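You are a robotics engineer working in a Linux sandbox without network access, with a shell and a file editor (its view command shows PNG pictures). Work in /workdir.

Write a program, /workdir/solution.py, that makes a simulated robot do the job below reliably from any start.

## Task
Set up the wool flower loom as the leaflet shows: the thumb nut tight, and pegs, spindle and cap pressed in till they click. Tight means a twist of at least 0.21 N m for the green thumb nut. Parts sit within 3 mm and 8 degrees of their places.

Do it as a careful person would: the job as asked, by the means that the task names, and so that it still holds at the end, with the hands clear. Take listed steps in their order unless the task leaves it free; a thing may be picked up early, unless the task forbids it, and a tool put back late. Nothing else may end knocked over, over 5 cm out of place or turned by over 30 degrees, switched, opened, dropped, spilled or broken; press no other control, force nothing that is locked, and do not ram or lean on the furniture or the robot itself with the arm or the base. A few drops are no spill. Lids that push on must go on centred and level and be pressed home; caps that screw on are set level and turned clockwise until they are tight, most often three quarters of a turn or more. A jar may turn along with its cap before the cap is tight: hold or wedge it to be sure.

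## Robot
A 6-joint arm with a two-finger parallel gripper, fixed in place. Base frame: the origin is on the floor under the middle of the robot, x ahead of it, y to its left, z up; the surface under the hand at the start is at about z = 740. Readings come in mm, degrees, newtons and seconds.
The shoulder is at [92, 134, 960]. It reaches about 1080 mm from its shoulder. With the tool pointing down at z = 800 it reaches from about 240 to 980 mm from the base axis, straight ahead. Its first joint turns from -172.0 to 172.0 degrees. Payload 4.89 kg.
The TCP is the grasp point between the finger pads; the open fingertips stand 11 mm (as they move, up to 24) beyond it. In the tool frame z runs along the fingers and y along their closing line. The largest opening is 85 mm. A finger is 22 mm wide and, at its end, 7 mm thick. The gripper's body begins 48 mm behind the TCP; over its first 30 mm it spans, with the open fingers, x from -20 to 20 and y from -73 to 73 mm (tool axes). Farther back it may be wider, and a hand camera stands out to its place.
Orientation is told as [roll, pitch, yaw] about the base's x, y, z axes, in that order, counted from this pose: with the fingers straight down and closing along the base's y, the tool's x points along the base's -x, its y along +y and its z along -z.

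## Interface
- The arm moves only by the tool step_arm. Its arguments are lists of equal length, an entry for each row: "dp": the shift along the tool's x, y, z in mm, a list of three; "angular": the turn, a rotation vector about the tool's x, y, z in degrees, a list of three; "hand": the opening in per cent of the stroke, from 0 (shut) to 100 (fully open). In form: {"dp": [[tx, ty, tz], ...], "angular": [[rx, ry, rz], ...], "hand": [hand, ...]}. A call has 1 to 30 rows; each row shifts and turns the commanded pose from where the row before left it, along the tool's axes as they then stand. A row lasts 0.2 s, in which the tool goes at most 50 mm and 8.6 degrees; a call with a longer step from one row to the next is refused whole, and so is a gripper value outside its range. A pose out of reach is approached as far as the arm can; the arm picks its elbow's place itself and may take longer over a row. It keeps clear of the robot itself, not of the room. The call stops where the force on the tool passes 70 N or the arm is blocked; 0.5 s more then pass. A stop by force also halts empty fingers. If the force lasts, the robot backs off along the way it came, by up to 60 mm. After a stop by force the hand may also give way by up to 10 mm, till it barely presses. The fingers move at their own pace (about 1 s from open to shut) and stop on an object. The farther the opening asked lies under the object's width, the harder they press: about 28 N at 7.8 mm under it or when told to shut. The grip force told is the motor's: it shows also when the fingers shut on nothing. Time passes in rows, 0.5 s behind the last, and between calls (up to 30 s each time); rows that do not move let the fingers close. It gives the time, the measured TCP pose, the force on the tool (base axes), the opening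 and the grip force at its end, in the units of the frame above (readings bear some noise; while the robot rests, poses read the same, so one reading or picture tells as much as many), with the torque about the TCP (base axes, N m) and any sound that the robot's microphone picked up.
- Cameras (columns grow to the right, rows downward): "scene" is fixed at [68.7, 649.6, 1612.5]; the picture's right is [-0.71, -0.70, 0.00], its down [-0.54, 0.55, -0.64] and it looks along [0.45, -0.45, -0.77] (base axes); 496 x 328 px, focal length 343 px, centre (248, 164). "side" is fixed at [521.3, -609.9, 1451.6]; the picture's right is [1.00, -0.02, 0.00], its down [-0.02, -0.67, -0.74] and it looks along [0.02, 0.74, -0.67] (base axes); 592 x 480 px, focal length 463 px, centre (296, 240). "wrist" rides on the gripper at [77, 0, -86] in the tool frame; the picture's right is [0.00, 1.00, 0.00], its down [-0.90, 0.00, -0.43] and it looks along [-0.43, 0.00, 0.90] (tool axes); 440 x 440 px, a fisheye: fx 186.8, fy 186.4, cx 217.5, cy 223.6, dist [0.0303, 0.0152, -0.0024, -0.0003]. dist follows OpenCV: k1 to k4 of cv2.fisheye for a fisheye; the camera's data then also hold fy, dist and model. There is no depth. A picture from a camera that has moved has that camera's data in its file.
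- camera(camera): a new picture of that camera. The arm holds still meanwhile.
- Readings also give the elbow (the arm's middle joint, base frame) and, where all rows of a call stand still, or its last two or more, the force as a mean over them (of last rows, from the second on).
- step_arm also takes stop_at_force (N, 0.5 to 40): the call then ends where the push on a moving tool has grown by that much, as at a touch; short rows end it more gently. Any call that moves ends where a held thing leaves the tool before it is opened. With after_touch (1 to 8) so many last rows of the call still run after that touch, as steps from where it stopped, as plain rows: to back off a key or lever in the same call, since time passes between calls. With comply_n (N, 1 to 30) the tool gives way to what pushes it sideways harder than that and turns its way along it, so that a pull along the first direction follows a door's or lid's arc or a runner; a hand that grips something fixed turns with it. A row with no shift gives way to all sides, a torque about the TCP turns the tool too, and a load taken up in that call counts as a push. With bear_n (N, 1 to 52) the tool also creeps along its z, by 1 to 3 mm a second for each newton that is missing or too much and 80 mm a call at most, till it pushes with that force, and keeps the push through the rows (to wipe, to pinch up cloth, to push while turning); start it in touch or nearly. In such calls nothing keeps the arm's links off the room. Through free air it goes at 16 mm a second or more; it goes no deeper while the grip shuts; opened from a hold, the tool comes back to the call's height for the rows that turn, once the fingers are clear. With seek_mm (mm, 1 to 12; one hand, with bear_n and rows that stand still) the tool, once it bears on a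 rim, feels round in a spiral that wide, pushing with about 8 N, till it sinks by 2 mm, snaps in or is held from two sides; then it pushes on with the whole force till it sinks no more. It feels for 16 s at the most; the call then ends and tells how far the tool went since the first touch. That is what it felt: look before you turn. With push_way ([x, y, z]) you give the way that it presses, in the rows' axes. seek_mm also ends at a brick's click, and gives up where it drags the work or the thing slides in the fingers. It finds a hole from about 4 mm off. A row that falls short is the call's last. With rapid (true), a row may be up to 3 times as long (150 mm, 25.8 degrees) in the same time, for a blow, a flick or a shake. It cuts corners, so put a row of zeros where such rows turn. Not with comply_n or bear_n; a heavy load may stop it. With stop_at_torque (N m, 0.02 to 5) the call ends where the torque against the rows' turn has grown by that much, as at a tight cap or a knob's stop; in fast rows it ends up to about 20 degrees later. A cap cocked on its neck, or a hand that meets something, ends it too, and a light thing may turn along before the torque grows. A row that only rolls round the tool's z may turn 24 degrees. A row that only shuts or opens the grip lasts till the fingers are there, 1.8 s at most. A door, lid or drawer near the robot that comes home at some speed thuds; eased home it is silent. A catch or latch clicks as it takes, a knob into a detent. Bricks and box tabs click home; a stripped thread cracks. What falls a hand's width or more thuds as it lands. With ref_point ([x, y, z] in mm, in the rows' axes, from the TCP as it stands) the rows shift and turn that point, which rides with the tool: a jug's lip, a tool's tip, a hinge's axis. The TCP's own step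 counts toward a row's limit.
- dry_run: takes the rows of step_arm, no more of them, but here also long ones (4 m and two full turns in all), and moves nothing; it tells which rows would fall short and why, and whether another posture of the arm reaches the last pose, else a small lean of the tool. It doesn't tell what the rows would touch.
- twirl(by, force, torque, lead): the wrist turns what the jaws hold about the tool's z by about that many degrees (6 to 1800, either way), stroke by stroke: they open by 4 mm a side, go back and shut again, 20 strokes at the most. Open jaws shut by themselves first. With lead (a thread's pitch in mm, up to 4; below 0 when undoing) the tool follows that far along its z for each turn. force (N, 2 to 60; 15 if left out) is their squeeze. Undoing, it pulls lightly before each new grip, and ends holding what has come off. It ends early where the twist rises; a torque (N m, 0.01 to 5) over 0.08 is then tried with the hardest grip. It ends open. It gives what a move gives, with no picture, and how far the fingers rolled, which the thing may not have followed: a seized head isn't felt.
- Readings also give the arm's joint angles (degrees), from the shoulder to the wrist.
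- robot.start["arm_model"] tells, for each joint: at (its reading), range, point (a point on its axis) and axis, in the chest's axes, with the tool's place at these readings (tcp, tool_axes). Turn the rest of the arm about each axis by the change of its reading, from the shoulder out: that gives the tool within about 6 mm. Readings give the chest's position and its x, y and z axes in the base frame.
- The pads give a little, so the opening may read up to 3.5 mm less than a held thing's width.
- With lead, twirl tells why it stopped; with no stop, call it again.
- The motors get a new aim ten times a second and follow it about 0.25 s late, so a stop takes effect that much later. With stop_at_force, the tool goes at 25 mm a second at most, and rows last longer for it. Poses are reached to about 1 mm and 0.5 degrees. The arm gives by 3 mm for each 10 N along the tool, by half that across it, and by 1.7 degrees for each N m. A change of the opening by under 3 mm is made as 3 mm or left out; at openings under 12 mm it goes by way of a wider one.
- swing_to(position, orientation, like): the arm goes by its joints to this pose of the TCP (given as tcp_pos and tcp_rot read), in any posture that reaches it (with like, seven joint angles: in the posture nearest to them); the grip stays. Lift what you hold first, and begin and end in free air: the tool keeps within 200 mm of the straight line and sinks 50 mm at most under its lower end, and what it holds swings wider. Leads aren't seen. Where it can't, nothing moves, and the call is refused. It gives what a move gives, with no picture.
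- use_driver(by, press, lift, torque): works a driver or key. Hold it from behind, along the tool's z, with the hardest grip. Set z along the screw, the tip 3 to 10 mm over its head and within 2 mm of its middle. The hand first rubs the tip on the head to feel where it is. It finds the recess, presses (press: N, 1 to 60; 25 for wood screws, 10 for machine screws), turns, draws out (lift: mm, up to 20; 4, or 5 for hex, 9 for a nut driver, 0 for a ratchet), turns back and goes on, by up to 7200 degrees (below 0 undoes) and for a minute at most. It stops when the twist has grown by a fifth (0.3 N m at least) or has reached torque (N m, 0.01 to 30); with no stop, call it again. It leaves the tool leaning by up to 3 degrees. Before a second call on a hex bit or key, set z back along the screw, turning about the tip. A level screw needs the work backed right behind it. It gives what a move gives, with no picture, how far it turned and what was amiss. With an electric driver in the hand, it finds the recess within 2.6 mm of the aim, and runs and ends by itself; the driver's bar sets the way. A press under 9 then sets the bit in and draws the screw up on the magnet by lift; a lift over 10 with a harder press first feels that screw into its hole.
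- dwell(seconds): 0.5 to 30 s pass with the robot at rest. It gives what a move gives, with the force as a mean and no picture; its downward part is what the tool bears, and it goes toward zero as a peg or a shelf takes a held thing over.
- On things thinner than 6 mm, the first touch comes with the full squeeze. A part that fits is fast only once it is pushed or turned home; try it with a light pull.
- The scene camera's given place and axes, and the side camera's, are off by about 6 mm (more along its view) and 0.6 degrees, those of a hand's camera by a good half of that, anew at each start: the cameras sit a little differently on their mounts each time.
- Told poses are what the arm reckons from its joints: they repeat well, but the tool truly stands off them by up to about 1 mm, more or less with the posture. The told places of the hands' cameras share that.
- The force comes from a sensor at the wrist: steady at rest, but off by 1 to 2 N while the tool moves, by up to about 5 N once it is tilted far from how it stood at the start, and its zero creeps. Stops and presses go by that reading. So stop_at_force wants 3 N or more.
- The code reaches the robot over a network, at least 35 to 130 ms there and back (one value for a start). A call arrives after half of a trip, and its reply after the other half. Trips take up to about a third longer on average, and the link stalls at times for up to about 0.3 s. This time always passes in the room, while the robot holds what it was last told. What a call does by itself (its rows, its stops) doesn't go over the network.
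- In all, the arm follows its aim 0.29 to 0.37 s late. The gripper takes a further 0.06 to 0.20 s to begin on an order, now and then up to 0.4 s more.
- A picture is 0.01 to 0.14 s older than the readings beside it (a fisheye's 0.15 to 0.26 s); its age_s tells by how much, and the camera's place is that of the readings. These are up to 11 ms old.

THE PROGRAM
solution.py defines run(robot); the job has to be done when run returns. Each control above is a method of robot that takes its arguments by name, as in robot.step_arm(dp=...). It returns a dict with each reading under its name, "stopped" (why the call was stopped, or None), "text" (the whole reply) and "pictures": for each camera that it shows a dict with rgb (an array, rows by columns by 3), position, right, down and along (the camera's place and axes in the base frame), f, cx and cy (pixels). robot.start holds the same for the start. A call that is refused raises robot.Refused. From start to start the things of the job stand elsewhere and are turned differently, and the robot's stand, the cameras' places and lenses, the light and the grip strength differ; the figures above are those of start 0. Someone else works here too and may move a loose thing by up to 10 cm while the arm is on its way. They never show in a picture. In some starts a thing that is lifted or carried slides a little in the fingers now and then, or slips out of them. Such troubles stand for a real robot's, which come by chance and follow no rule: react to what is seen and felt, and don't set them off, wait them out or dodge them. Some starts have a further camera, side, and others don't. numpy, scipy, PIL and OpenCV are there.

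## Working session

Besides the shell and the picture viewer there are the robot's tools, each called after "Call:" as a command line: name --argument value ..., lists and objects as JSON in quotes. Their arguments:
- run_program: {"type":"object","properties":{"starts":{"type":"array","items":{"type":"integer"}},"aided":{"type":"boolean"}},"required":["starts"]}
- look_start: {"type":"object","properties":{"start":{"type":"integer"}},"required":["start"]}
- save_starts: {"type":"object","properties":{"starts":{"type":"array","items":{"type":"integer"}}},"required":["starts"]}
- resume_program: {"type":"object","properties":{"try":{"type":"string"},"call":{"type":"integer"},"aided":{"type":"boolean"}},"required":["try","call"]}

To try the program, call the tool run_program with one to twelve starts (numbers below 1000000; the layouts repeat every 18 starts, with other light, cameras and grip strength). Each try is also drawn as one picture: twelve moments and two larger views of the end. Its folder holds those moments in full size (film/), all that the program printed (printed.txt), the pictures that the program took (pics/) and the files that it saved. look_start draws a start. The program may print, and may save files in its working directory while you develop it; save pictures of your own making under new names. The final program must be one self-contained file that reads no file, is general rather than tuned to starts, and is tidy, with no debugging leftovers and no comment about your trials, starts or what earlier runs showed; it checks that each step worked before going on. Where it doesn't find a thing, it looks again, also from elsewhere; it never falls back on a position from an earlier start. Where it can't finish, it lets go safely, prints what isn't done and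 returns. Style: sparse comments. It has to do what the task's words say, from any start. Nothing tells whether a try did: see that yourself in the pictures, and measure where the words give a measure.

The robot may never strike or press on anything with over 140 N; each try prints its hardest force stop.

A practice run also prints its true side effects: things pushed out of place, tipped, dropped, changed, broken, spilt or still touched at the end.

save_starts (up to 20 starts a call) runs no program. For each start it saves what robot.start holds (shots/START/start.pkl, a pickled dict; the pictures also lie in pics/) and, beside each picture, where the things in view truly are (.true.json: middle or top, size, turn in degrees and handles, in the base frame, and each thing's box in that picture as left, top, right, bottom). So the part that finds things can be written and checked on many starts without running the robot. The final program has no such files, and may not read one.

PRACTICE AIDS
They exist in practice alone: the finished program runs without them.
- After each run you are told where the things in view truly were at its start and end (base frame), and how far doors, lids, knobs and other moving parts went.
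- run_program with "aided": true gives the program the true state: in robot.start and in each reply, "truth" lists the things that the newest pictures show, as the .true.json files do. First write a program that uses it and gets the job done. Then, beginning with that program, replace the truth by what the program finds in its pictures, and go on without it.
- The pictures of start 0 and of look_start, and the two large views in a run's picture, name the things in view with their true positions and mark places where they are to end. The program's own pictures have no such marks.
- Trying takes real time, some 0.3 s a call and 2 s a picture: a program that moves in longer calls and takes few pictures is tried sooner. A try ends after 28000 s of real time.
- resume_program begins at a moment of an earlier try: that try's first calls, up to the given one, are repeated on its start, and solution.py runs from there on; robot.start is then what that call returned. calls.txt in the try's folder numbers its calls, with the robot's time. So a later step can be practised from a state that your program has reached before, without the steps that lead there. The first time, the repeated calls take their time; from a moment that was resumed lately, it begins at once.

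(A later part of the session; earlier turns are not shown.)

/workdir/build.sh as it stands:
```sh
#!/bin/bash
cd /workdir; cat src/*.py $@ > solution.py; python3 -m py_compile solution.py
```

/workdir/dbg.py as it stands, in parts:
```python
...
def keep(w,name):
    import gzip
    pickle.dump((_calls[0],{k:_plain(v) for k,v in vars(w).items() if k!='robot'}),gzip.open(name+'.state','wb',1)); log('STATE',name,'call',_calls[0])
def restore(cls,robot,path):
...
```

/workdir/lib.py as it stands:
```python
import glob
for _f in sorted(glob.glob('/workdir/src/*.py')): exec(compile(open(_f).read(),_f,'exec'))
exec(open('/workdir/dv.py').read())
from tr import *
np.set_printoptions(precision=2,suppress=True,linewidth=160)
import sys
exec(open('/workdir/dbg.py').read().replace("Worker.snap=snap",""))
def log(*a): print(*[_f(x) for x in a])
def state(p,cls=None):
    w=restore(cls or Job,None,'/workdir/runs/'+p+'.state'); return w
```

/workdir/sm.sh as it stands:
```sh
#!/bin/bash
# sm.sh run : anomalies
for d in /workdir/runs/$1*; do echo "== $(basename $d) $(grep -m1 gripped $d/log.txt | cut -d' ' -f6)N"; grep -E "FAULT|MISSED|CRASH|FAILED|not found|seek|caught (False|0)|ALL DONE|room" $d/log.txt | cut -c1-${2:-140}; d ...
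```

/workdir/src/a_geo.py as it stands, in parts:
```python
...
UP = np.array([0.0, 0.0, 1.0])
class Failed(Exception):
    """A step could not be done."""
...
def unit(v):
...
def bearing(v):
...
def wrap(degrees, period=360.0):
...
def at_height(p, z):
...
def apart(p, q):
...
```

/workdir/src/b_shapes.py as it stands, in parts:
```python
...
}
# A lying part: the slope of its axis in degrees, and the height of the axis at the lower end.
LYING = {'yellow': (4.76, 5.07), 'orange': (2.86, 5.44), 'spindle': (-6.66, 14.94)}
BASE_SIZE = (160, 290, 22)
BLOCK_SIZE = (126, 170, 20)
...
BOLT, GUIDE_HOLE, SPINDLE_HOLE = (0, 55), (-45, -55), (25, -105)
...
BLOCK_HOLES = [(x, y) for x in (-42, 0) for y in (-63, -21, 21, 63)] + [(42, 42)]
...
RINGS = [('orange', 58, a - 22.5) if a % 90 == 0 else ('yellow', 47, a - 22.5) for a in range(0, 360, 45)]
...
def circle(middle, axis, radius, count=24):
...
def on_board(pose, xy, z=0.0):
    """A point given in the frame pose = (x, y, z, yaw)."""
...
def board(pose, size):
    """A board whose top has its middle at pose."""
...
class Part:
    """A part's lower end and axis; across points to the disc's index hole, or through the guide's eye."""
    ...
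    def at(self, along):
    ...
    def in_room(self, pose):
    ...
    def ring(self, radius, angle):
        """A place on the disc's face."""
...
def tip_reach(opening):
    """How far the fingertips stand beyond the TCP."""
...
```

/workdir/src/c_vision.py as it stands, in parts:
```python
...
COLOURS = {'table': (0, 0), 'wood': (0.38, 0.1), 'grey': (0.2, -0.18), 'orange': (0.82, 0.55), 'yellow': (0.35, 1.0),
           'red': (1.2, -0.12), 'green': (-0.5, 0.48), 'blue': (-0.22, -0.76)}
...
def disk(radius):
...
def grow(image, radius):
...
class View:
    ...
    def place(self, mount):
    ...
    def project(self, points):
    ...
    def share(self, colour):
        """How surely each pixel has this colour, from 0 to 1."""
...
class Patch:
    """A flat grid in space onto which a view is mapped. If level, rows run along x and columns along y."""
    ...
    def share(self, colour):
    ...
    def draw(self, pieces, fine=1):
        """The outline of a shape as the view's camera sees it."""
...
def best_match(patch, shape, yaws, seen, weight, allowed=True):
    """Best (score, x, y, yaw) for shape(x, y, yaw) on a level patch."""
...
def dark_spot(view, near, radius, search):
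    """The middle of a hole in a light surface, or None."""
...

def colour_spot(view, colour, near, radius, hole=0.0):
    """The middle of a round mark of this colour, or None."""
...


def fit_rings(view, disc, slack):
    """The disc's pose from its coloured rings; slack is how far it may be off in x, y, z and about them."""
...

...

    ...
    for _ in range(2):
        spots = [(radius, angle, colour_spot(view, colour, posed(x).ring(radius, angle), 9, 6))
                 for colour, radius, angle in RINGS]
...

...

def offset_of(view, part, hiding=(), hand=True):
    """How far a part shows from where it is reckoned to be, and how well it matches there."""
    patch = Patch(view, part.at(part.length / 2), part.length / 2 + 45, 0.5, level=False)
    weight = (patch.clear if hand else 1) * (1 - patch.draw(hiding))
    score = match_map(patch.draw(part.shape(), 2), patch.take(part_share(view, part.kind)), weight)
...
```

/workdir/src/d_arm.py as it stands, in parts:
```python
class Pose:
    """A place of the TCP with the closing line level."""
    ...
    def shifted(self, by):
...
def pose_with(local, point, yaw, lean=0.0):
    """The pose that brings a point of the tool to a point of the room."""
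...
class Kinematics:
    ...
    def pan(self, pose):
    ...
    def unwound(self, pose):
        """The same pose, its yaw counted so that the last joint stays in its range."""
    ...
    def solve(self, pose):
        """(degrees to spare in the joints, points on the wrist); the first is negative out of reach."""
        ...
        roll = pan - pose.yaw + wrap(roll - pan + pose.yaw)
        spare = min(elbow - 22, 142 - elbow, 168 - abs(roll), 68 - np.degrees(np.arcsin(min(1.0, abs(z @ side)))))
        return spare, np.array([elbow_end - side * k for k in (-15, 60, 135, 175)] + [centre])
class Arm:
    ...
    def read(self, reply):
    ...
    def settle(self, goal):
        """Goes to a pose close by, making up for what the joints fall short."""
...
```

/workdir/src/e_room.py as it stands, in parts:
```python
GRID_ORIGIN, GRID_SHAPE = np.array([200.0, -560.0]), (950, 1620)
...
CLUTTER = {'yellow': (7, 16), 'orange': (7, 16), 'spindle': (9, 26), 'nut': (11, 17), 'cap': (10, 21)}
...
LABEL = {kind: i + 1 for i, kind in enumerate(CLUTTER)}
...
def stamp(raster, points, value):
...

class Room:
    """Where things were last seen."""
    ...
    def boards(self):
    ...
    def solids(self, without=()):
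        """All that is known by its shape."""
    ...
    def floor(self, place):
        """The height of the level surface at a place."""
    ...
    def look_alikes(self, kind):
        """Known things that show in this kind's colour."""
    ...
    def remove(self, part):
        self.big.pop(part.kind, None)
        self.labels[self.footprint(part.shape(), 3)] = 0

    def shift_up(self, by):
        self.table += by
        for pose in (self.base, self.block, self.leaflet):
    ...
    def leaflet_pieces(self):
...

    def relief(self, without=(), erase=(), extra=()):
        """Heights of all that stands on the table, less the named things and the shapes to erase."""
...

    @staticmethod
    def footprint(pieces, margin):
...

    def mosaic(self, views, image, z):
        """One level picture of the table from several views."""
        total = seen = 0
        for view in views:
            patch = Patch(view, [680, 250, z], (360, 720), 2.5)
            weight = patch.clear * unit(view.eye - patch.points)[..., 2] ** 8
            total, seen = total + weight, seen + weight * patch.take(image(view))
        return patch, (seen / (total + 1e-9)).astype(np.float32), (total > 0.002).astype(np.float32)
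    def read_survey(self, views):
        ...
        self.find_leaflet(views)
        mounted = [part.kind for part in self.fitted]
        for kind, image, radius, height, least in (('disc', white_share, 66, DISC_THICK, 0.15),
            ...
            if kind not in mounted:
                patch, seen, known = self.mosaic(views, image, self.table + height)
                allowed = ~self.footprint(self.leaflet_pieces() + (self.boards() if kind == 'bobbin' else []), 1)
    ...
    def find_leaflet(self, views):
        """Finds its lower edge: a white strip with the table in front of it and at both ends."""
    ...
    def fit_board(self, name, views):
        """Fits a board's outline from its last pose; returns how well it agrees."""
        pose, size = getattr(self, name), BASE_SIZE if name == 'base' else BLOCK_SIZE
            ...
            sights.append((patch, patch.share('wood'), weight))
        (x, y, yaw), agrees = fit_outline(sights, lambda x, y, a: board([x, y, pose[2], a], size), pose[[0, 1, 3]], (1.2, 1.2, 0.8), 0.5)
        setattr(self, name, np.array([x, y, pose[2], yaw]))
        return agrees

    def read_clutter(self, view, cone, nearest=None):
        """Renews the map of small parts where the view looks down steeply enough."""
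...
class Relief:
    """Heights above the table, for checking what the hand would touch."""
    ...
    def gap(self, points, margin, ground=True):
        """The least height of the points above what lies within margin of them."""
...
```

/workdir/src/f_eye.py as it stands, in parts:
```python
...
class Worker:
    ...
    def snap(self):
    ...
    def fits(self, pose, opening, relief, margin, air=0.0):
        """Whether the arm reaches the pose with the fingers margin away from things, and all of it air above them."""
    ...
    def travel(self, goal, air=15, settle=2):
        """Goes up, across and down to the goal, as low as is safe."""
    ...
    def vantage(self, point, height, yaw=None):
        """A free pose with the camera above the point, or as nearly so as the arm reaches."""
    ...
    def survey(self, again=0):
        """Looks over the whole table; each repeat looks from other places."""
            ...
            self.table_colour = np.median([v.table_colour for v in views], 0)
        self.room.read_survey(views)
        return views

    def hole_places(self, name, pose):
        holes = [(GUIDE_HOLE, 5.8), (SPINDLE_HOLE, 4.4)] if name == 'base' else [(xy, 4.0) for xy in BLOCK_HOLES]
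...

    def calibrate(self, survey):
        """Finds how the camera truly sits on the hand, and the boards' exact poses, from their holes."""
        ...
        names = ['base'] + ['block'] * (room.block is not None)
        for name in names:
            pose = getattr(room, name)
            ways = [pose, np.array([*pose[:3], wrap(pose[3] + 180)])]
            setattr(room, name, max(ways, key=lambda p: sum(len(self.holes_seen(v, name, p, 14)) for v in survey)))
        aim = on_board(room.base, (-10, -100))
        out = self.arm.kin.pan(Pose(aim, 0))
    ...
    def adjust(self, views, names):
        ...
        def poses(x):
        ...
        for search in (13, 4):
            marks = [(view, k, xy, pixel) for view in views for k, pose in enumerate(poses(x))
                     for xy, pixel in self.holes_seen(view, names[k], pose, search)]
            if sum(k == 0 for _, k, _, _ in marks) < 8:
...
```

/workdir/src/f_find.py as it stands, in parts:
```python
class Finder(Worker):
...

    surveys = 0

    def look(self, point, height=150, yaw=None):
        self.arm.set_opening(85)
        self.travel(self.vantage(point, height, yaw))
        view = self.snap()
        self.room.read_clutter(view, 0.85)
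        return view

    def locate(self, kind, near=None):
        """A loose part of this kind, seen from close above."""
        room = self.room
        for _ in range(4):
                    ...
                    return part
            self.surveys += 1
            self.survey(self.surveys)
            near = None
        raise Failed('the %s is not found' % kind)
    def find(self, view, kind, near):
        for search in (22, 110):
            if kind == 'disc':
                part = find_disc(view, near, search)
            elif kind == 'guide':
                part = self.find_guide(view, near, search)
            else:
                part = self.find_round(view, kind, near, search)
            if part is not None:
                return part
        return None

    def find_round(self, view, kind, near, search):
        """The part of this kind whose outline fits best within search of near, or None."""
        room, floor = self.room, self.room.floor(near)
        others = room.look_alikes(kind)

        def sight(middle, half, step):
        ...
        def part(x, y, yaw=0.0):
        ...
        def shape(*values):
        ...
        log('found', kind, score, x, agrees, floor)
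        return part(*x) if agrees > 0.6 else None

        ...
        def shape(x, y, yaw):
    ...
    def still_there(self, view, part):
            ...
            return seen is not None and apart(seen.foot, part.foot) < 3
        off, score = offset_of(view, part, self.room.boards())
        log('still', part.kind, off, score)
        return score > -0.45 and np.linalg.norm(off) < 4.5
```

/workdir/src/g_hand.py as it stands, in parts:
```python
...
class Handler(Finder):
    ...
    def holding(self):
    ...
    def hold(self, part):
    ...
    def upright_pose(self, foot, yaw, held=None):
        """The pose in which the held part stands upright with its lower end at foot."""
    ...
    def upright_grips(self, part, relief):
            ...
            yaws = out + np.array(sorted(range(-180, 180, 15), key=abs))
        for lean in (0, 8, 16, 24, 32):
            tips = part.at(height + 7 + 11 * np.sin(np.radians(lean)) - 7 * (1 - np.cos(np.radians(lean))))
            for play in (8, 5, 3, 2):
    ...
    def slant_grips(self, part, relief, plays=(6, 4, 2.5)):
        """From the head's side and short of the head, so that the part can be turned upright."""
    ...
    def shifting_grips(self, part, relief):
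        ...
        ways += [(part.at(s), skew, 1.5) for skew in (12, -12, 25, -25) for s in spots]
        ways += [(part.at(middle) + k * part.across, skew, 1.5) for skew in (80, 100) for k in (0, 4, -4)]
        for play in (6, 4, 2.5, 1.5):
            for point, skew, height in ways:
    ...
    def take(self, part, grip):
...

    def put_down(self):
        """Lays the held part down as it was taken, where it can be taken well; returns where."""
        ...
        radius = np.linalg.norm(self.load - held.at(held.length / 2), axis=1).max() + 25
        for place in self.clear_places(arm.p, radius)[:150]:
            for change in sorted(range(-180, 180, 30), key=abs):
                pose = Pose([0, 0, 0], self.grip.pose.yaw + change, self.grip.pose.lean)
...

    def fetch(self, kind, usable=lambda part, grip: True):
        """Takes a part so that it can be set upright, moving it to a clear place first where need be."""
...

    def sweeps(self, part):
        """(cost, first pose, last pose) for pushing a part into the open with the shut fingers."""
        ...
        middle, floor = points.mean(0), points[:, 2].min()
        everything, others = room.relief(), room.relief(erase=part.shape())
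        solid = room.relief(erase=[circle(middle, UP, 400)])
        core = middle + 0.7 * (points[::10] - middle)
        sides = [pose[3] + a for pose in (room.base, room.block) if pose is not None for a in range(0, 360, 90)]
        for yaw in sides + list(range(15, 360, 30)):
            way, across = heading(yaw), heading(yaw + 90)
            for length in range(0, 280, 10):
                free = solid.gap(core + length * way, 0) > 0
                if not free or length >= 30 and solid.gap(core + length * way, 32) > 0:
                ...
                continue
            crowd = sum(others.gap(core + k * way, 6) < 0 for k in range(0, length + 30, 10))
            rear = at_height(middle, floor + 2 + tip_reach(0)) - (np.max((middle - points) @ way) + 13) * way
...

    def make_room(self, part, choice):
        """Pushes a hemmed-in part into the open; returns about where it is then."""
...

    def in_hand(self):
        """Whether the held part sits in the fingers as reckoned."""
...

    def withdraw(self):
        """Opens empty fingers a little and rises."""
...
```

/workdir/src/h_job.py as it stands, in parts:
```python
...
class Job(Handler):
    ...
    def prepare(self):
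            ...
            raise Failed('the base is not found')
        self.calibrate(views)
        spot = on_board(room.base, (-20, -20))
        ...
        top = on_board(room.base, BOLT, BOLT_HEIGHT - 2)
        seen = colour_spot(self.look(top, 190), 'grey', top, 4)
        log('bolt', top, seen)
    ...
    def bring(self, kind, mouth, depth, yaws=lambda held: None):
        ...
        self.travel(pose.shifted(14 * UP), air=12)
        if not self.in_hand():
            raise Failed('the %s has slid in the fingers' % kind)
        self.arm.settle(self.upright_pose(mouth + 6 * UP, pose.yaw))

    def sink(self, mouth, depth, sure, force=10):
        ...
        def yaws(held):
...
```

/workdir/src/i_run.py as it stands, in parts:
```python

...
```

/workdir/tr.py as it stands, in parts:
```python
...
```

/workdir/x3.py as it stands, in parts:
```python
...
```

View /workdir/v/a.png

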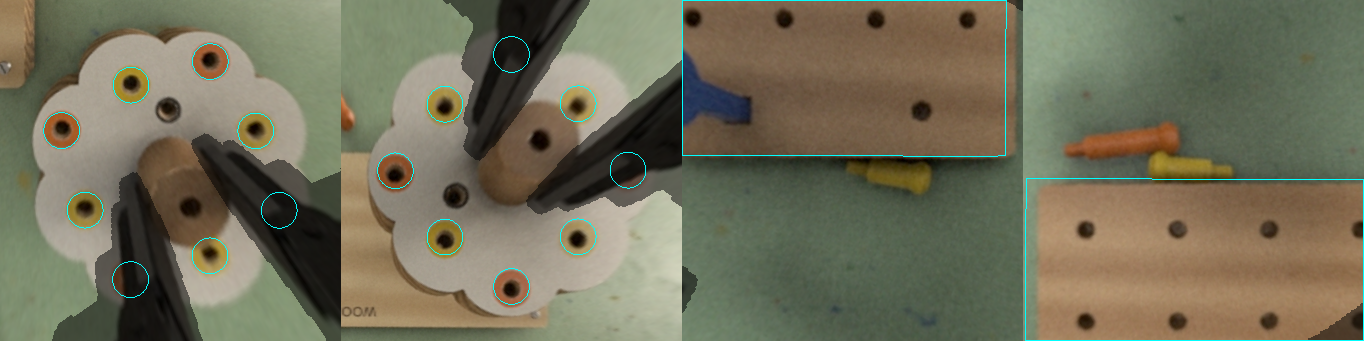

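```bash
cd /workdir && cat runs/02[234]*/log.txt | grep -E "\] found (yellow|orange|spindle|nut|cap|bobbin)" | awk '{k=$3; a=$(NF-1); s=$4; if(!(k in m)||a<m[k])m[k]=a; if(!(k in n)||s<n[k])n[k]=s; c[k]++} END{for(k in m)print k,c[k],n[k],m[k]}'
cat runs/02[234]*/log.txt | grep -E "\] still [a-z]" | tr -d '[],' | awk '{k=$3; o=sqrt($4*$4+$5*$5); if(o>m[k])m[k]=o; if(!(k in n)||$6<n[k])n[k]=$6} END{for(k in m)print "still",k,m[k],n[k]}'
cat runs/02[234]*/log.txt | grep -E "\] in hand \[" | tr -d '[],' | awk '{o=sqrt($4*$4+$5*$5); if(o>2.6)printf "%s %s %s; ", $4,$5,$6} END{print NR}'
python3 - <<'E'
def sub(f,a,b,n=1):
    s=open(f).read(); assert s.count(a)>=1,(f,a); open(f,'w').write(s.replace(a,b,n))
def cut(f,a,b,new):
    s=open(f).read(); i=s.index(a); j=s.index(b,i) if b else len(s); open(f,'w').write(s[:i]+new+s[j:])
cut('src/c_vision.py','def colour_spot','def fit_rings','''def colour_spot(view, colour, ground, near, radius, hole=0.0):
    """The middle of a round mark on a ground of another colour, or None."""
    patch = Patch(view, near, radius + 9, 0.4)
    way = np.subtract(COLOURS[colour], COLOURS[ground])
    tint = patch.take(((view.chroma - view.table_colour - COLOURS[ground]) @ way / (way @ way)).astype(np.float32))
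    spot = np.asarray(near, float)
    for _ in range(5):
        off = np.linalg.norm(patch.points - spot, axis=-1)
        mark = (off > hole) & (off < radius - 1.2)
        low, high = np.median(tint[(off > radius + 1.5) & (off < radius + 4)]), np.percentile(tint[mark], 75)
        if high - low < 0.2 or patch.clear[off < radius + 1].min() < 0.5:
            return None
        seen = np.clip(2 * (tint - low) / (high - low) - 0.5, 0, 1)
        weight = np.maximum(seen, off < hole) * (off < radius + 3)
        spot = np.tensordot(weight, patch.points, 2) / weight.sum()
        if apart(spot, near) > 7:
            return None
    return spot if np.percentile(seen[mark], 10) > 0.4 else None


''')
sub('src/c_vision.py',"colour_spot(view, colour, posed","colour_spot(view, colour, 'grey', posed")
sub('src/h_job.py',"'grey', top, 4)","'grey', 'wood', top, 4)")
# boards
cut('src/e_room.py','    def mosaic(','        mounted = [','''    def mosaic(self, views, image, z, hiding=()):
        """One level picture of the table from several views."""
        total = seen = 0
        for view in views:
            patch = Patch(view, [680, 250, z], (360, 720), 2.5)
            weight = patch.clear * unit(view.eye - patch.points)[..., 2] ** 8 * (1 - grow(patch.draw(hiding), 4))
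            total, seen = total + weight, seen + weight * patch.take(image(view))
        return patch, (seen / (total + 1e-9)).astype(np.float32), (total > 0.002).astype(np.float32)

    def find_board(self, name, views):
        size = BASE_SIZE if name == 'base' else BLOCK_SIZE
        z = self.table + size[2]
        setattr(self, name, None)
        patch, wood, known = self.mosaic(views, lambda v: v.share('wood'), z, self.leaflet_pieces())
        taken = grow(patch.draw([b[1::2] for b in self.boards()]), 4)
        score, x, y, yaw = best_match(patch, lambda x, y, a: board([x, y, z, a], (*size[:2], 0)),
                                      range(-90, 90, 3), wood * (1 - taken), known)
        if score > 0.45:
            setattr(self, name, np.array([x, y, z, yaw]))
            self.fit_board(name, sorted(views, key=lambda v: apart(v.eye, (x, y)))[:2])
            ways = [getattr(self, name), getattr(self, name) + [0, 0, 0, 180]]
            setattr(self, name, max(ways, key=lambda p: sum(len(holes_seen(v, name, p, 14)) for v in views)))

    def track_block(self, view):
        """Renews the loose block's pose from its holes; False if it should be in view and is not there."""
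        if self.block is None:
            return True
        seen = holes_seen(view, 'block', self.block, 9)
        if len(seen) < 4:
            return len(seen) > 1 or len(holes_in_view(view, 'block', self.block)) < 6

        def misfit(x):
            return np.concatenate([(on_board([x[0], x[1], 0, x[2]], xy) - spot)[:2] for xy, spot in seen])

        self.block[[0, 1, 3]] = least_squares(misfit, self.block[[0, 1, 3]], loss='soft_l1').x
        return True

    def read_survey(self, views):
        self.labels[:] = 0
        patch, green, known = self.mosaic(views, lambda v: v.share('table'), self.table)
        green = cv2.morphologyEx((green * known > 0.7).astype(np.uint8), cv2.MORPH_OPEN, disk(6)) > 0
        self.top = self.footprint([patch.points[green]], 0) | (False if self.top is None else self.top)
        self.find_leaflet(views)
        if self.base is None:
            self.block = None
            self.find_board('base', views)
        self.find_board('block', views)
        if self.block is not None:
            self.track_block(min(views, key=lambda v: apart(v.eye, self.block)))
''')
sub('src/e_room.py',"self.mosaic(views, image, self.table + height)","self.mosaic(views, image, self.table + height, self.leaflet_pieces())")
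sub('src/e_room.py','''class Room:''','''def holes_in_view(view, name, pose):
    """A board's holes that the view looks steeply into."""
    holes = [(GUIDE_HOLE, 5.8), (SPINDLE_HOLE, 4.4)] if name == 'base' else [(xy, 4.0) for xy in BLOCK_HOLES]
    holes = [(xy, radius, on_board(pose, xy)) for xy, radius in holes]
    return [h for h in holes if unit(view.eye - h[2])[2] > 0.72 and Patch(view, h[2], 8, 2).clear.min() > 0.9]


def holes_seen(view, name, pose, search):
    spots = [(xy, dark_spot(view, place, radius, search)) for xy, radius, place in holes_in_view(view, name, pose)]
    return [(xy, spot) for xy, spot in spots if spot is not None]


class Room:''')
sub('src/e_room.py','''"""Fits a board's outline from its last pose; returns how well it agrees."""''','''"""Fits a board's outline from its last pose."""''')
sub('src/e_room.py','(x, y, yaw), agrees = fit_outline','(x, y, yaw), _ = fit_outline')
sub('src/e_room.py','''        return agrees
''','')
cut('src/f_eye.py','    def hole_places','    def calibrate','')
sub('src/f_eye.py','''        for name in names:
            pose = getattr(room, name)
            ways = [pose, np.array([*pose[:3], wrap(pose[3] + 180)])]
            setattr(room, name, max(ways, key=lambda p: sum(len(self.holes_seen(v, name, p, 14)) for v in survey)))
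''','')
sub('src/f_eye.py','def calibrate(self, survey)','def calibrate(self)')
sub('src/f_eye.py','''            marks = [(view, k, xy, pixel) for view in views for k, pose in enumerate(poses(x))
                     for xy, pixel in self.holes_seen(''','''            marks = [(view, k, xy, view.project(spot)) for view in views for k, pose in enumerate(poses(x))
                     for xy, spot in holes_seen(''')
sub('src/h_job.py','self.calibrate(views)','self.calibrate()')
sub('src/h_job.py','''        room.read_survey(views)
''','''        for view in views:
            view.place(self.mount)
        room.read_survey(views)
''')
sub('src/f_find.py','''        view = self.snap()
        self.room.read_clutter''','''        view = self.snap()
        if not self.room.track_block(view):
            log('BLOCK moved room')
            self.look_round()
            self.travel(self.vantage(point, height, yaw))
            view = self.snap()
        self.room.read_clutter''')
sub('src/f_find.py','''            self.surveys += 1
            self.survey(self.surveys)
''','''            self.look_round()
''')
sub('src/f_find.py','''    def look(self''','''    def look_round(self):
        self.surveys += 1
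        return self.survey(self.surveys)

    def look(self''')
sub('src/h_job.py','''            self.surveys += 1
            views = self.survey(self.surveys)
''','''            views = self.look_round()
''')
# grips
sub('src/g_hand.py','for lean in (0, 8, 16, 24, 32):','for lean in sorted(range(-56, 41, 8), key=lambda a: abs(a - 1)):')
sub('src/g_hand.py','11 * np.sin(np.radians(lean)) - 7 * (1','11 * np.sin(np.radians(abs(lean))) - 7 * (1')
sub('src/g_hand.py','''        ways += [(part.at(middle) + k * part.across, skew, 1.5) for skew in (80, 100) for k in (0, 4, -4)]
''','''        if part.kind != 'spindle':
            ways += [(part.at(middle) + k * part.across, 90 + skew, 1.5) for skew in (5, -5, 10, -10, 15, -15)
                     for k in (0, 2, -2, 4, -4, 6, -6, 8, -8) if abs(k) + middle * np.sin(np.radians(abs(skew))) < 11.5]
''')
sub('src/g_hand.py','''        core = middle + 0.7 * (points[::10] - middle)
''','''        core = part.at(np.linspace(0.15, 0.85, 8)[:, None] * part.length)
''')
sub('src/g_hand.py','''            for length in range(0, 280, 10):
                free = solid.gap(core + length * way, 0) > 0''','''            for length in range(10, 280, 10):
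                free = solid.gap(core + length * way, 2) > 0''')
sub('src/g_hand.py','others.gap(core + k * way, 6)','others.gap(core + k * way, 12)')
E
cat > t1.py <<'E'
from lib import *
for r,c in (('024_start6',(866,653)),('024_start10',(787,735))):
    w=state(r+'/fail'); p=Part('nut',[*c,w.room.table])
    for wo in ([],['bobbin']):
        g=list(w.upright_grips(p,w.room.relief(wo,p.shape())))
        print(r,wo,len(g),[(round(x.pose.yaw),x.pose.lean,x.opening) for x in g[:5]])
E
python3 t1.py
```

```text
orange 57 0.31 0.67
spindle 13 0.59 0.95
cap 7 0.79 0.93
nut 20 0.17 0.74
bobbin 7 0.72 0.94
yellow 67 0.26 0.64
still orange 1.80278 -0.21
still spindle 2.06155 0.2
still guide 1.58114 0.24
still cap 0.707107 0.78
still nut 1.11803 0.29
still bobbin 1.11803 0.72
still yellow 1.80278 -0.09
2.5 -1.0 0.26; 2.0 -24.5 0.02; -20.0 0.5 0.38; -19.0 0.0 0.42; -19.0 0.5 0.42; -19.5 1.0 0.42; -17.5 2.0 0.41; 140
024_start6 [] 0 []
024_start6 ['bobbin'] 1 [(22, 40.0, 46)]
024_start10 [] 1 [(28, 40.0, 46)]
024_start10 ['bobbin'] 3 [(28, 40.0, 46), (193, -48.0, 46), (193, -56.0, 46)]
```

```bash
cd /workdir && cat > t1.py <<'E'
from lib import *
for r,c in (('024_start6',(866,653)),('024_start10',(787,735))):
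    w=state(r+'/fail'); p=Part('nut',[*c,w.room.table]); k=w.arm.kin
    rel=w.room.relief([],p.shape()); out=bearing(p.foot)
    print(k.upper,k.fore,k.wrist,k.hand,k.offset,k.shoulder,out,k.pan(Pose(p.foot,0)))
    for lean in (24,32,40,-32,-40,-48,-56,-64):
        row=[]
        for yaw in np.arange(-60,61,15)+(180 if lean<0 else 0):
            tips = p.at(3 + 7 + 11 * np.sin(np.radians(abs(lean))) - 7 * (1 - np.cos(np.radians(lean))))
            pose=k.unwound(pose_with([0,0,tip_reach(30)-7],tips,out+yaw,lean))
            row.append('%4d/%4d%s'%(k.solve(pose)[0],k.solve(pose.shifted(60*UP))[0],'*' if w.fits(pose,40,rel,5) else ' '))
        print(lean,*row)
E
python3 t1.py; python3 -c "
import pickle;m=pickle.load(open('/workdir/shots/6/start.pkl','rb'))['arm_model'];print(m['range'],m['at'])"
```

```text
425.0285244562192 392.03276219389176 99.95563348435554 242.02196489838644 133.9298405825337 [ 60.   -0.2 959.9] 37.01781192413945 31.604764743995418
24  -22/ -22   -22/ -22   -22/ -22   -22/ -22   -22/ -22   -22/ -22   -22/ -22   -22/ -22   -22/ -22 
32  -22/ -22   -22/ -22   -22/ -22   -10/ -10    -3/  -3    -5/  -5   -22/ -22   -22/ -22   -22/ -22 
40  -22/ -22   -22/ -22   -10/  -7     4/   6     8/  10     7/   9     0/   1   -22/ -22   -22/ -22 
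-32  -22/ -22   -22/ -22   -22/ -22   -10/ -10    -6/  -6    -5/  -5   -22/ -22   -22/ -22   -22/ -22 
-40  -22/ -22   -22/ -22   -10/  -7    -3/  -3    -7/  -7     7/   7     0/   1   -22/ -22   -22/ -22 
-48  -22/ -22   -22/ -22    -1/   1    -4/  -4    -7/  -7     5/   5     7/   9   -10/  -6   -22/ -22 
-56  -22/ -22   -22/ -22     0/   4    -5/  -5    -8/  -8     3/   3     9/  13    -7/  -1   -22/ -22 
-64  -22/ -22   -22/ -22    -5/   2    -6/  -6    -8/  -8     0/   0     6/  11   -14/  -3   -22/ -22 
425.0142198687832 392.01426842911724 99.94030898362821 242.11498392300624 134.03389803119677 [ 60.2   0.  960.1] 43.04321807977985 37.87095560792113
24  -22/ -22   -22/ -22   -22/ -22   -22/ -22   -22/ -22   -22/ -22   -22/ -22   -22/ -22   -22/ -22 
32  -22/ -22   -22/ -22   -22/ -22    -6/  -5     0/   0    -2/  -1   -14/ -14   -22/ -22   -22/ -22 
40  -22/ -22   -22/ -22    -6/  -3     6/   8    10/  12     9/  11     3/   4   -22/ -22   -22/ -22 
-32  -22/ -22   -22/ -22   -22/ -22    -6/  -5    -6/  -6    -2/  -1   -14/ -14   -22/ -22   -22/ -22 
-40  -22/ -22   -22/ -22    -6/  -3    -2/  -2    -7/  -7     6/   6     3/   4   -22/ -22   -22/ -22 
-48  -22/ -22   -22/ -22     0/   4    -3/  -3    -7/  -7     5/   5     9/  12    -5/  -2   -22/ -22 
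-56  -22/ -22   -22/ -22     1/   6    -4/  -4    -8/  -8     2/   2    11/  15    -2/   2   -22/ -22 
-64  -22/ -22   -22/ -22    -2/   3    -6/  -6    -9/  -9     0/   0     9/  11    -8/   0   -22/ -22 
[[-170.0, 170.0], [-95.0, 112.0], [0.0, 0.0], [2.0, 164.0], [-66.0, 273.0], [-170.0, 170.0], [-175.0, 175.0]] [-2.17, -0.59, 0.0, 98.72, 98.15, 90.03, -2.14]
```

```bash
cd /workdir && cat > ed.py <<'E'
def sub(f,a,b,n=1):
    s=open(f).read(); assert s.count(a)>=1,(f,a); open(f,'w').write(s.replace(a,b,n))
def cut(f,a,b,new):
    s=open(f).read(); i=s.index(a); j=s.index(b,i) if b else len(s); open(f,'w').write(s[:i]+new+s[j:])
E
python3 - <<'E'
from ed import *
sub('dbg.py',"if k!='robot'}","if k not in('robot','view')}")
sub('src/d_arm.py','min(elbow - 22,','min(elbow - 18,')
cut('src/e_room.py','    def relief(','    @staticmethod','''    def relief(self, without=(), extra=(), clutter=True):
        """Heights of all that stands on the table, less some loose parts."""
        heights = np.zeros(GRID_SHAPE, np.float32)
        gone = [part.kind for part in without if part.kind not in PEGS]
        for piece in sorted([*self.solids(gone), *self.leaflet_pieces(), *extra], key=lambda p: p[:, 2].max()):
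            stamp(heights, piece, piece[:, 2].max() - self.table)
        tops = [0] + [top * (clutter and kind not in gone) for kind, (_, top) in CLUTTER.items()]
        small = np.array(tops, np.float32)[self.labels]
        for part in without:
            small[self.footprint(part.shape(), 3.5)] = 0
        return Relief(np.maximum(heights, small), self.table)

''')
sub('src/e_room.py','''        self.labels[self.footprint(part.shape(), 3)] = 0
''','''        self.labels[self.footprint(part.shape(), 3)] = 0
        if part.kind not in PEGS:
            self.labels[self.labels == LABEL.get(part.kind, 0)] = 0
''')
sub('src/b_shapes.py','# A lying part',"PEGS = ('yellow', 'orange')\n# A lying part")
sub('src/g_hand.py','room.relief(erase=part.shape())','room.relief([part])')
sub('src/g_hand.py','room.relief(erase=[circle(middle, UP, 400)])','room.relief([part], clutter=False)')
sub('src/f_find.py','''        self.room.read_clutter(view, 0.85)
''','''        self.room.read_clutter(view, 0.85)
        self.view = view
''')
sub('src/f_find.py','    surveys = 0\n','    surveys, view = 0, None\n')
sub('src/f_find.py','def find_round(self, view, kind, near, search):','def find_round(self, view, kind, near, search, besides=()):')
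sub('src/f_find.py','others = room.look_alikes(kind)\n','others = room.look_alikes(kind) + list(besides)\n')
sub('src/f_find.py',"return part(*x) if agrees > 0.6 else None","return part(*x) if agrees > 0.52 else None")
sub('src/f_find.py',"return score > -0.45 and","return score > -0.55 and")
sub('src/f_find.py',"self.room.boards())\n        log('still'","self.room.look_alikes(part.kind)[len(part.shape()) * 0:] if 0 else self.room.boards())\n        log('still'")
sub('src/f_find.py',"self.room.look_alikes(part.kind)[len(part.shape()) * 0:] if 0 else self.room.boards()","self.room.boards()")
sub('src/c_vision.py','def offset_of(view, part, hiding=(), hand=True):','def offset_of(view, part, hiding=()):')
sub('src/c_vision.py','(patch.clear if hand else 1) * (1','patch.clear * (1')
cut('src/g_hand.py','    def fetch(','    def sweeps(','''    def moving_grip(self, part, relief):
        return next(self.shifting_grips(part, relief) if part.kind in LYING else self.upright_grips(part, relief), None)

    def fetch(self, kind, usable):
        """Takes a part so that it can be set upright, moving it to a clear place first where need be."""
        near, self.left, pushes = self.left, None, 0
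        for _ in range(14):
            part = self.locate(kind, near)
            near, relief = part.at(part.length / 2), self.room.relief([part])
            if kind not in LYING:
                grips = self.upright_grips(part, relief)
            else:
                grips = self.slant_grips(part, relief) if self.room.floor(near) == self.room.table else []
            fit = next((grip for grip in grips if usable(part, grip)), None)
            grip = fit or self.moving_grip(part, relief)
            log('fetch', part, fit is not None, grip and (grip.pose.yaw - bearing(part.axis), grip.pose.lean, grip.opening, grip.width))
            try:
                if grip:
                    self.take(part, grip)
                    if fit and abs(self.arm.opening - grip.width) < 3:
                        return
                    near = self.put_down()
                elif not self.move_neighbour(part):
                    pushes += 1
                    near = self.sweep(part, pushes // 3)
            except Missed as why:
                log('MISSED', why)
                self.withdraw()
        raise Failed('the %s could not be taken' % kind)

    def move_neighbour(self, part):
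        """Sets aside a loose part that keeps the fingers from this one; False if there is none."""
        room, middle = self.room, at_height(part.at(part.length / 2), self.room.table)
        others = [self.find_round(self.view, kind, middle, 65, part.shape()) for kind in CLUTTER]
        for other in filter(None, others + [room.big.get('bobbin')]):
            if self.moving_grip(part, room.relief([part, other])):
                other = self.locate('bobbin') if other.kind == 'bobbin' else other
                grip = self.moving_grip(other, room.relief([other], part.shape()))
                log('neighbour room', other, grip is not None)
                if grip:
                    self.take(other, grip)
                    self.put_down(middle)
                    return True
        return False

''')
sub('src/g_hand.py','def make_room(self, part, choice)','def sweep(self, part, choice)')
sub('src/g_hand.py','def put_down(self):','def put_down(self, away=None):')
sub('src/g_hand.py','''        for place in self.clear_places(arm.p, radius)[:150]:
''','''        places = [p for p in self.clear_places(arm.p, radius) if away is None or apart(p, away) > 150]
        for place in places[:150]:
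''')
cut('src/g_hand.py','    def in_hand(','    def withdraw(','')
sub('src/h_job.py','''        if not self.in_hand():
            raise Failed('the %s has slid in the fingers' % kind)
        self.arm.settle(self.upright_pose(mouth + 6 * UP, pose.yaw))
''','''        if kind == 'disc':
            seen = fit_rings(self.snap(), self.holding(), [3, 3, 3, 2, 2, 3])
            log('in hand', self.holding(), seen)
            if seen is None:
                raise Failed('the disc has slid in the fingers')
            self.hold(seen)
            pose = self.upright_pose(mouth, pose.yaw + wrap(yaws(self.held)[0] - pose.yaw))
        self.arm.settle(self.upright_pose(mouth + 6 * UP, pose.yaw))
''')
E
cat > t1.py <<'E'
from lib import *
def log(*a): pass
for r in sorted(glob.glob('runs/02[24]*')):
    r=r[5:]; out=[]
    for v in views(r,'in_hand')[:2]:
        h=v.d['held']
        if h['kind']!='disc': continue
        p=Part(h['kind'],h['foot'],h['axis'],h['across']).in_room(v.tool)
        q=fit_rings(v,p,[3,3,3,2,2,3]); out+=[q and (q.foot-p.foot).round(1).tolist(), sum(colour_spot(v,c,'grey',p.ring(r_,a),9,6) is not None for c,r_,a in RINGS)]
    vs=views(r,'look'); v=vs[0]; top=on_board(v.d['base'],BOLT,44); s=colour_spot(v,'grey','wood',top,4)
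    w=state(r+'/s0'); sv=views(r,'survey',w.mount)[:5]; 
    for x in sv: x.table_colour=w.table_colour; x.shares={}
    w.room.read_survey(sv)
    print(r[4:],out,None if s is None else s[:2].round(1),w.room.block[[0,1,3]].round(1),{k[0]:p.foot[:2].round().tolist() for k,p in w.room.big.items()})
E
python3 t1.py
```

```text
start0 [[-0.2, 0.7, -0.6], 4, [-1.3, 0.2, 0.3], 4] [604.  255.8] [594.1 -66.8  -0.1] {'d': [455.0, 355.0], 'b': [472.0, 615.0], 'g': [635.0, -110.0]}
start1 [[-0.9, 0.4, -0.5], 4, [-0.5, -0.3, 0.6], 4] [654.6 405.9] [581.6  69.   -3. ] {'d': [425.0, 600.0], 'b': [620.0, 822.0], 'g': [622.0, 25.0]}
start2 [[-0.8, 0.5, -0.3], 6, [0.4, 0.9, 0.4], 6] [704.  355.9] [693.   32.8  -0.1] {'d': [640.0, 530.0], 'b': [818.0, 505.0], 'g': [738.0, -10.0]}
start4 [[-0.3, 0.2, -0.5], 5, [0.7, -0.4, 0.1], 5] [704.6 355.9] [694.   32.8   0.3] {'d': [612.0, 580.0], 'b': [835.0, 542.0], 'g': [740.0, -10.0]}
start10 [[-0.2, 0.1, -0.2], 6, [1.1, -0.2, 0.0], 6] [755.2 306.4] [735.5 -31.7   1.7] {'d': [870.0, 472.0], 'b': [678.0, 468.0], 'g': [782.0, -72.0]}
start11 [[-0.3, 0.2, -0.1], 4, [0.2, -0.2, -0.0], 4] [654.4 406. ] [644.4  83.2   0. ] {'d': [480.0, 515.0], 'b': [735.0, 762.0], 'g': [685.0, 40.0]}
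start22 [[0.3, -0.3, -0.2], 5, [0.6, -0.1, 0.5], 5] [705.2 355.4] [694.7  32.3  -0.3] {'d': [615.0, 580.0], 'b': [838.0, 540.0], 'g': [740.0, -10.0]}
start5 [[0.1, -0.7, -0.4], 4, [0.4, -0.8, 0.6], 4] [655.1 304.6] [644.4 -18.4  -0.3] {'d': [800.0, 572.0], 'b': [508.0, 690.0], 'g': [688.0, -60.0]}
start6 [[-0.5, 0.7, -0.6], 4, [-0.7, 0.9, 0.2], 4] [654.4 305.4] [643.9 -16.9  -0.1] {'d': [578.0, 510.0], 'b': [838.0, 582.0], 'g': [688.0, -60.0]}
start7 [[0.3, 0.3, -0.4], 4, [1.0, -0.6, 0.4], 4] [655.5 404.7] [570.   59.2 -30.5] {'d': [705.0, 630.0], 'b': [468.0, 805.0], 'g': [588.0, 2.0]}
start8 [[-0.4, 0.3, -0.4], 4, [-0.4, 0.8, 0.3], 4] [654.7 256.3] [666.6 -92.3   4.3] {'d': [470.0, 352.0], 'b': [652.0, 370.0], 'g': [708.0, -132.0]}
start9 [] [604.6 355.9] [594.6  32.4  -0.1] {'d': [482.0, 585.0], 'b': [680.0, 695.0], 'g': [638.0, -8.0]}
```

```bash
cd /workdir && ./build.sh dbg.py x3.py
```

```text
(no output)
```

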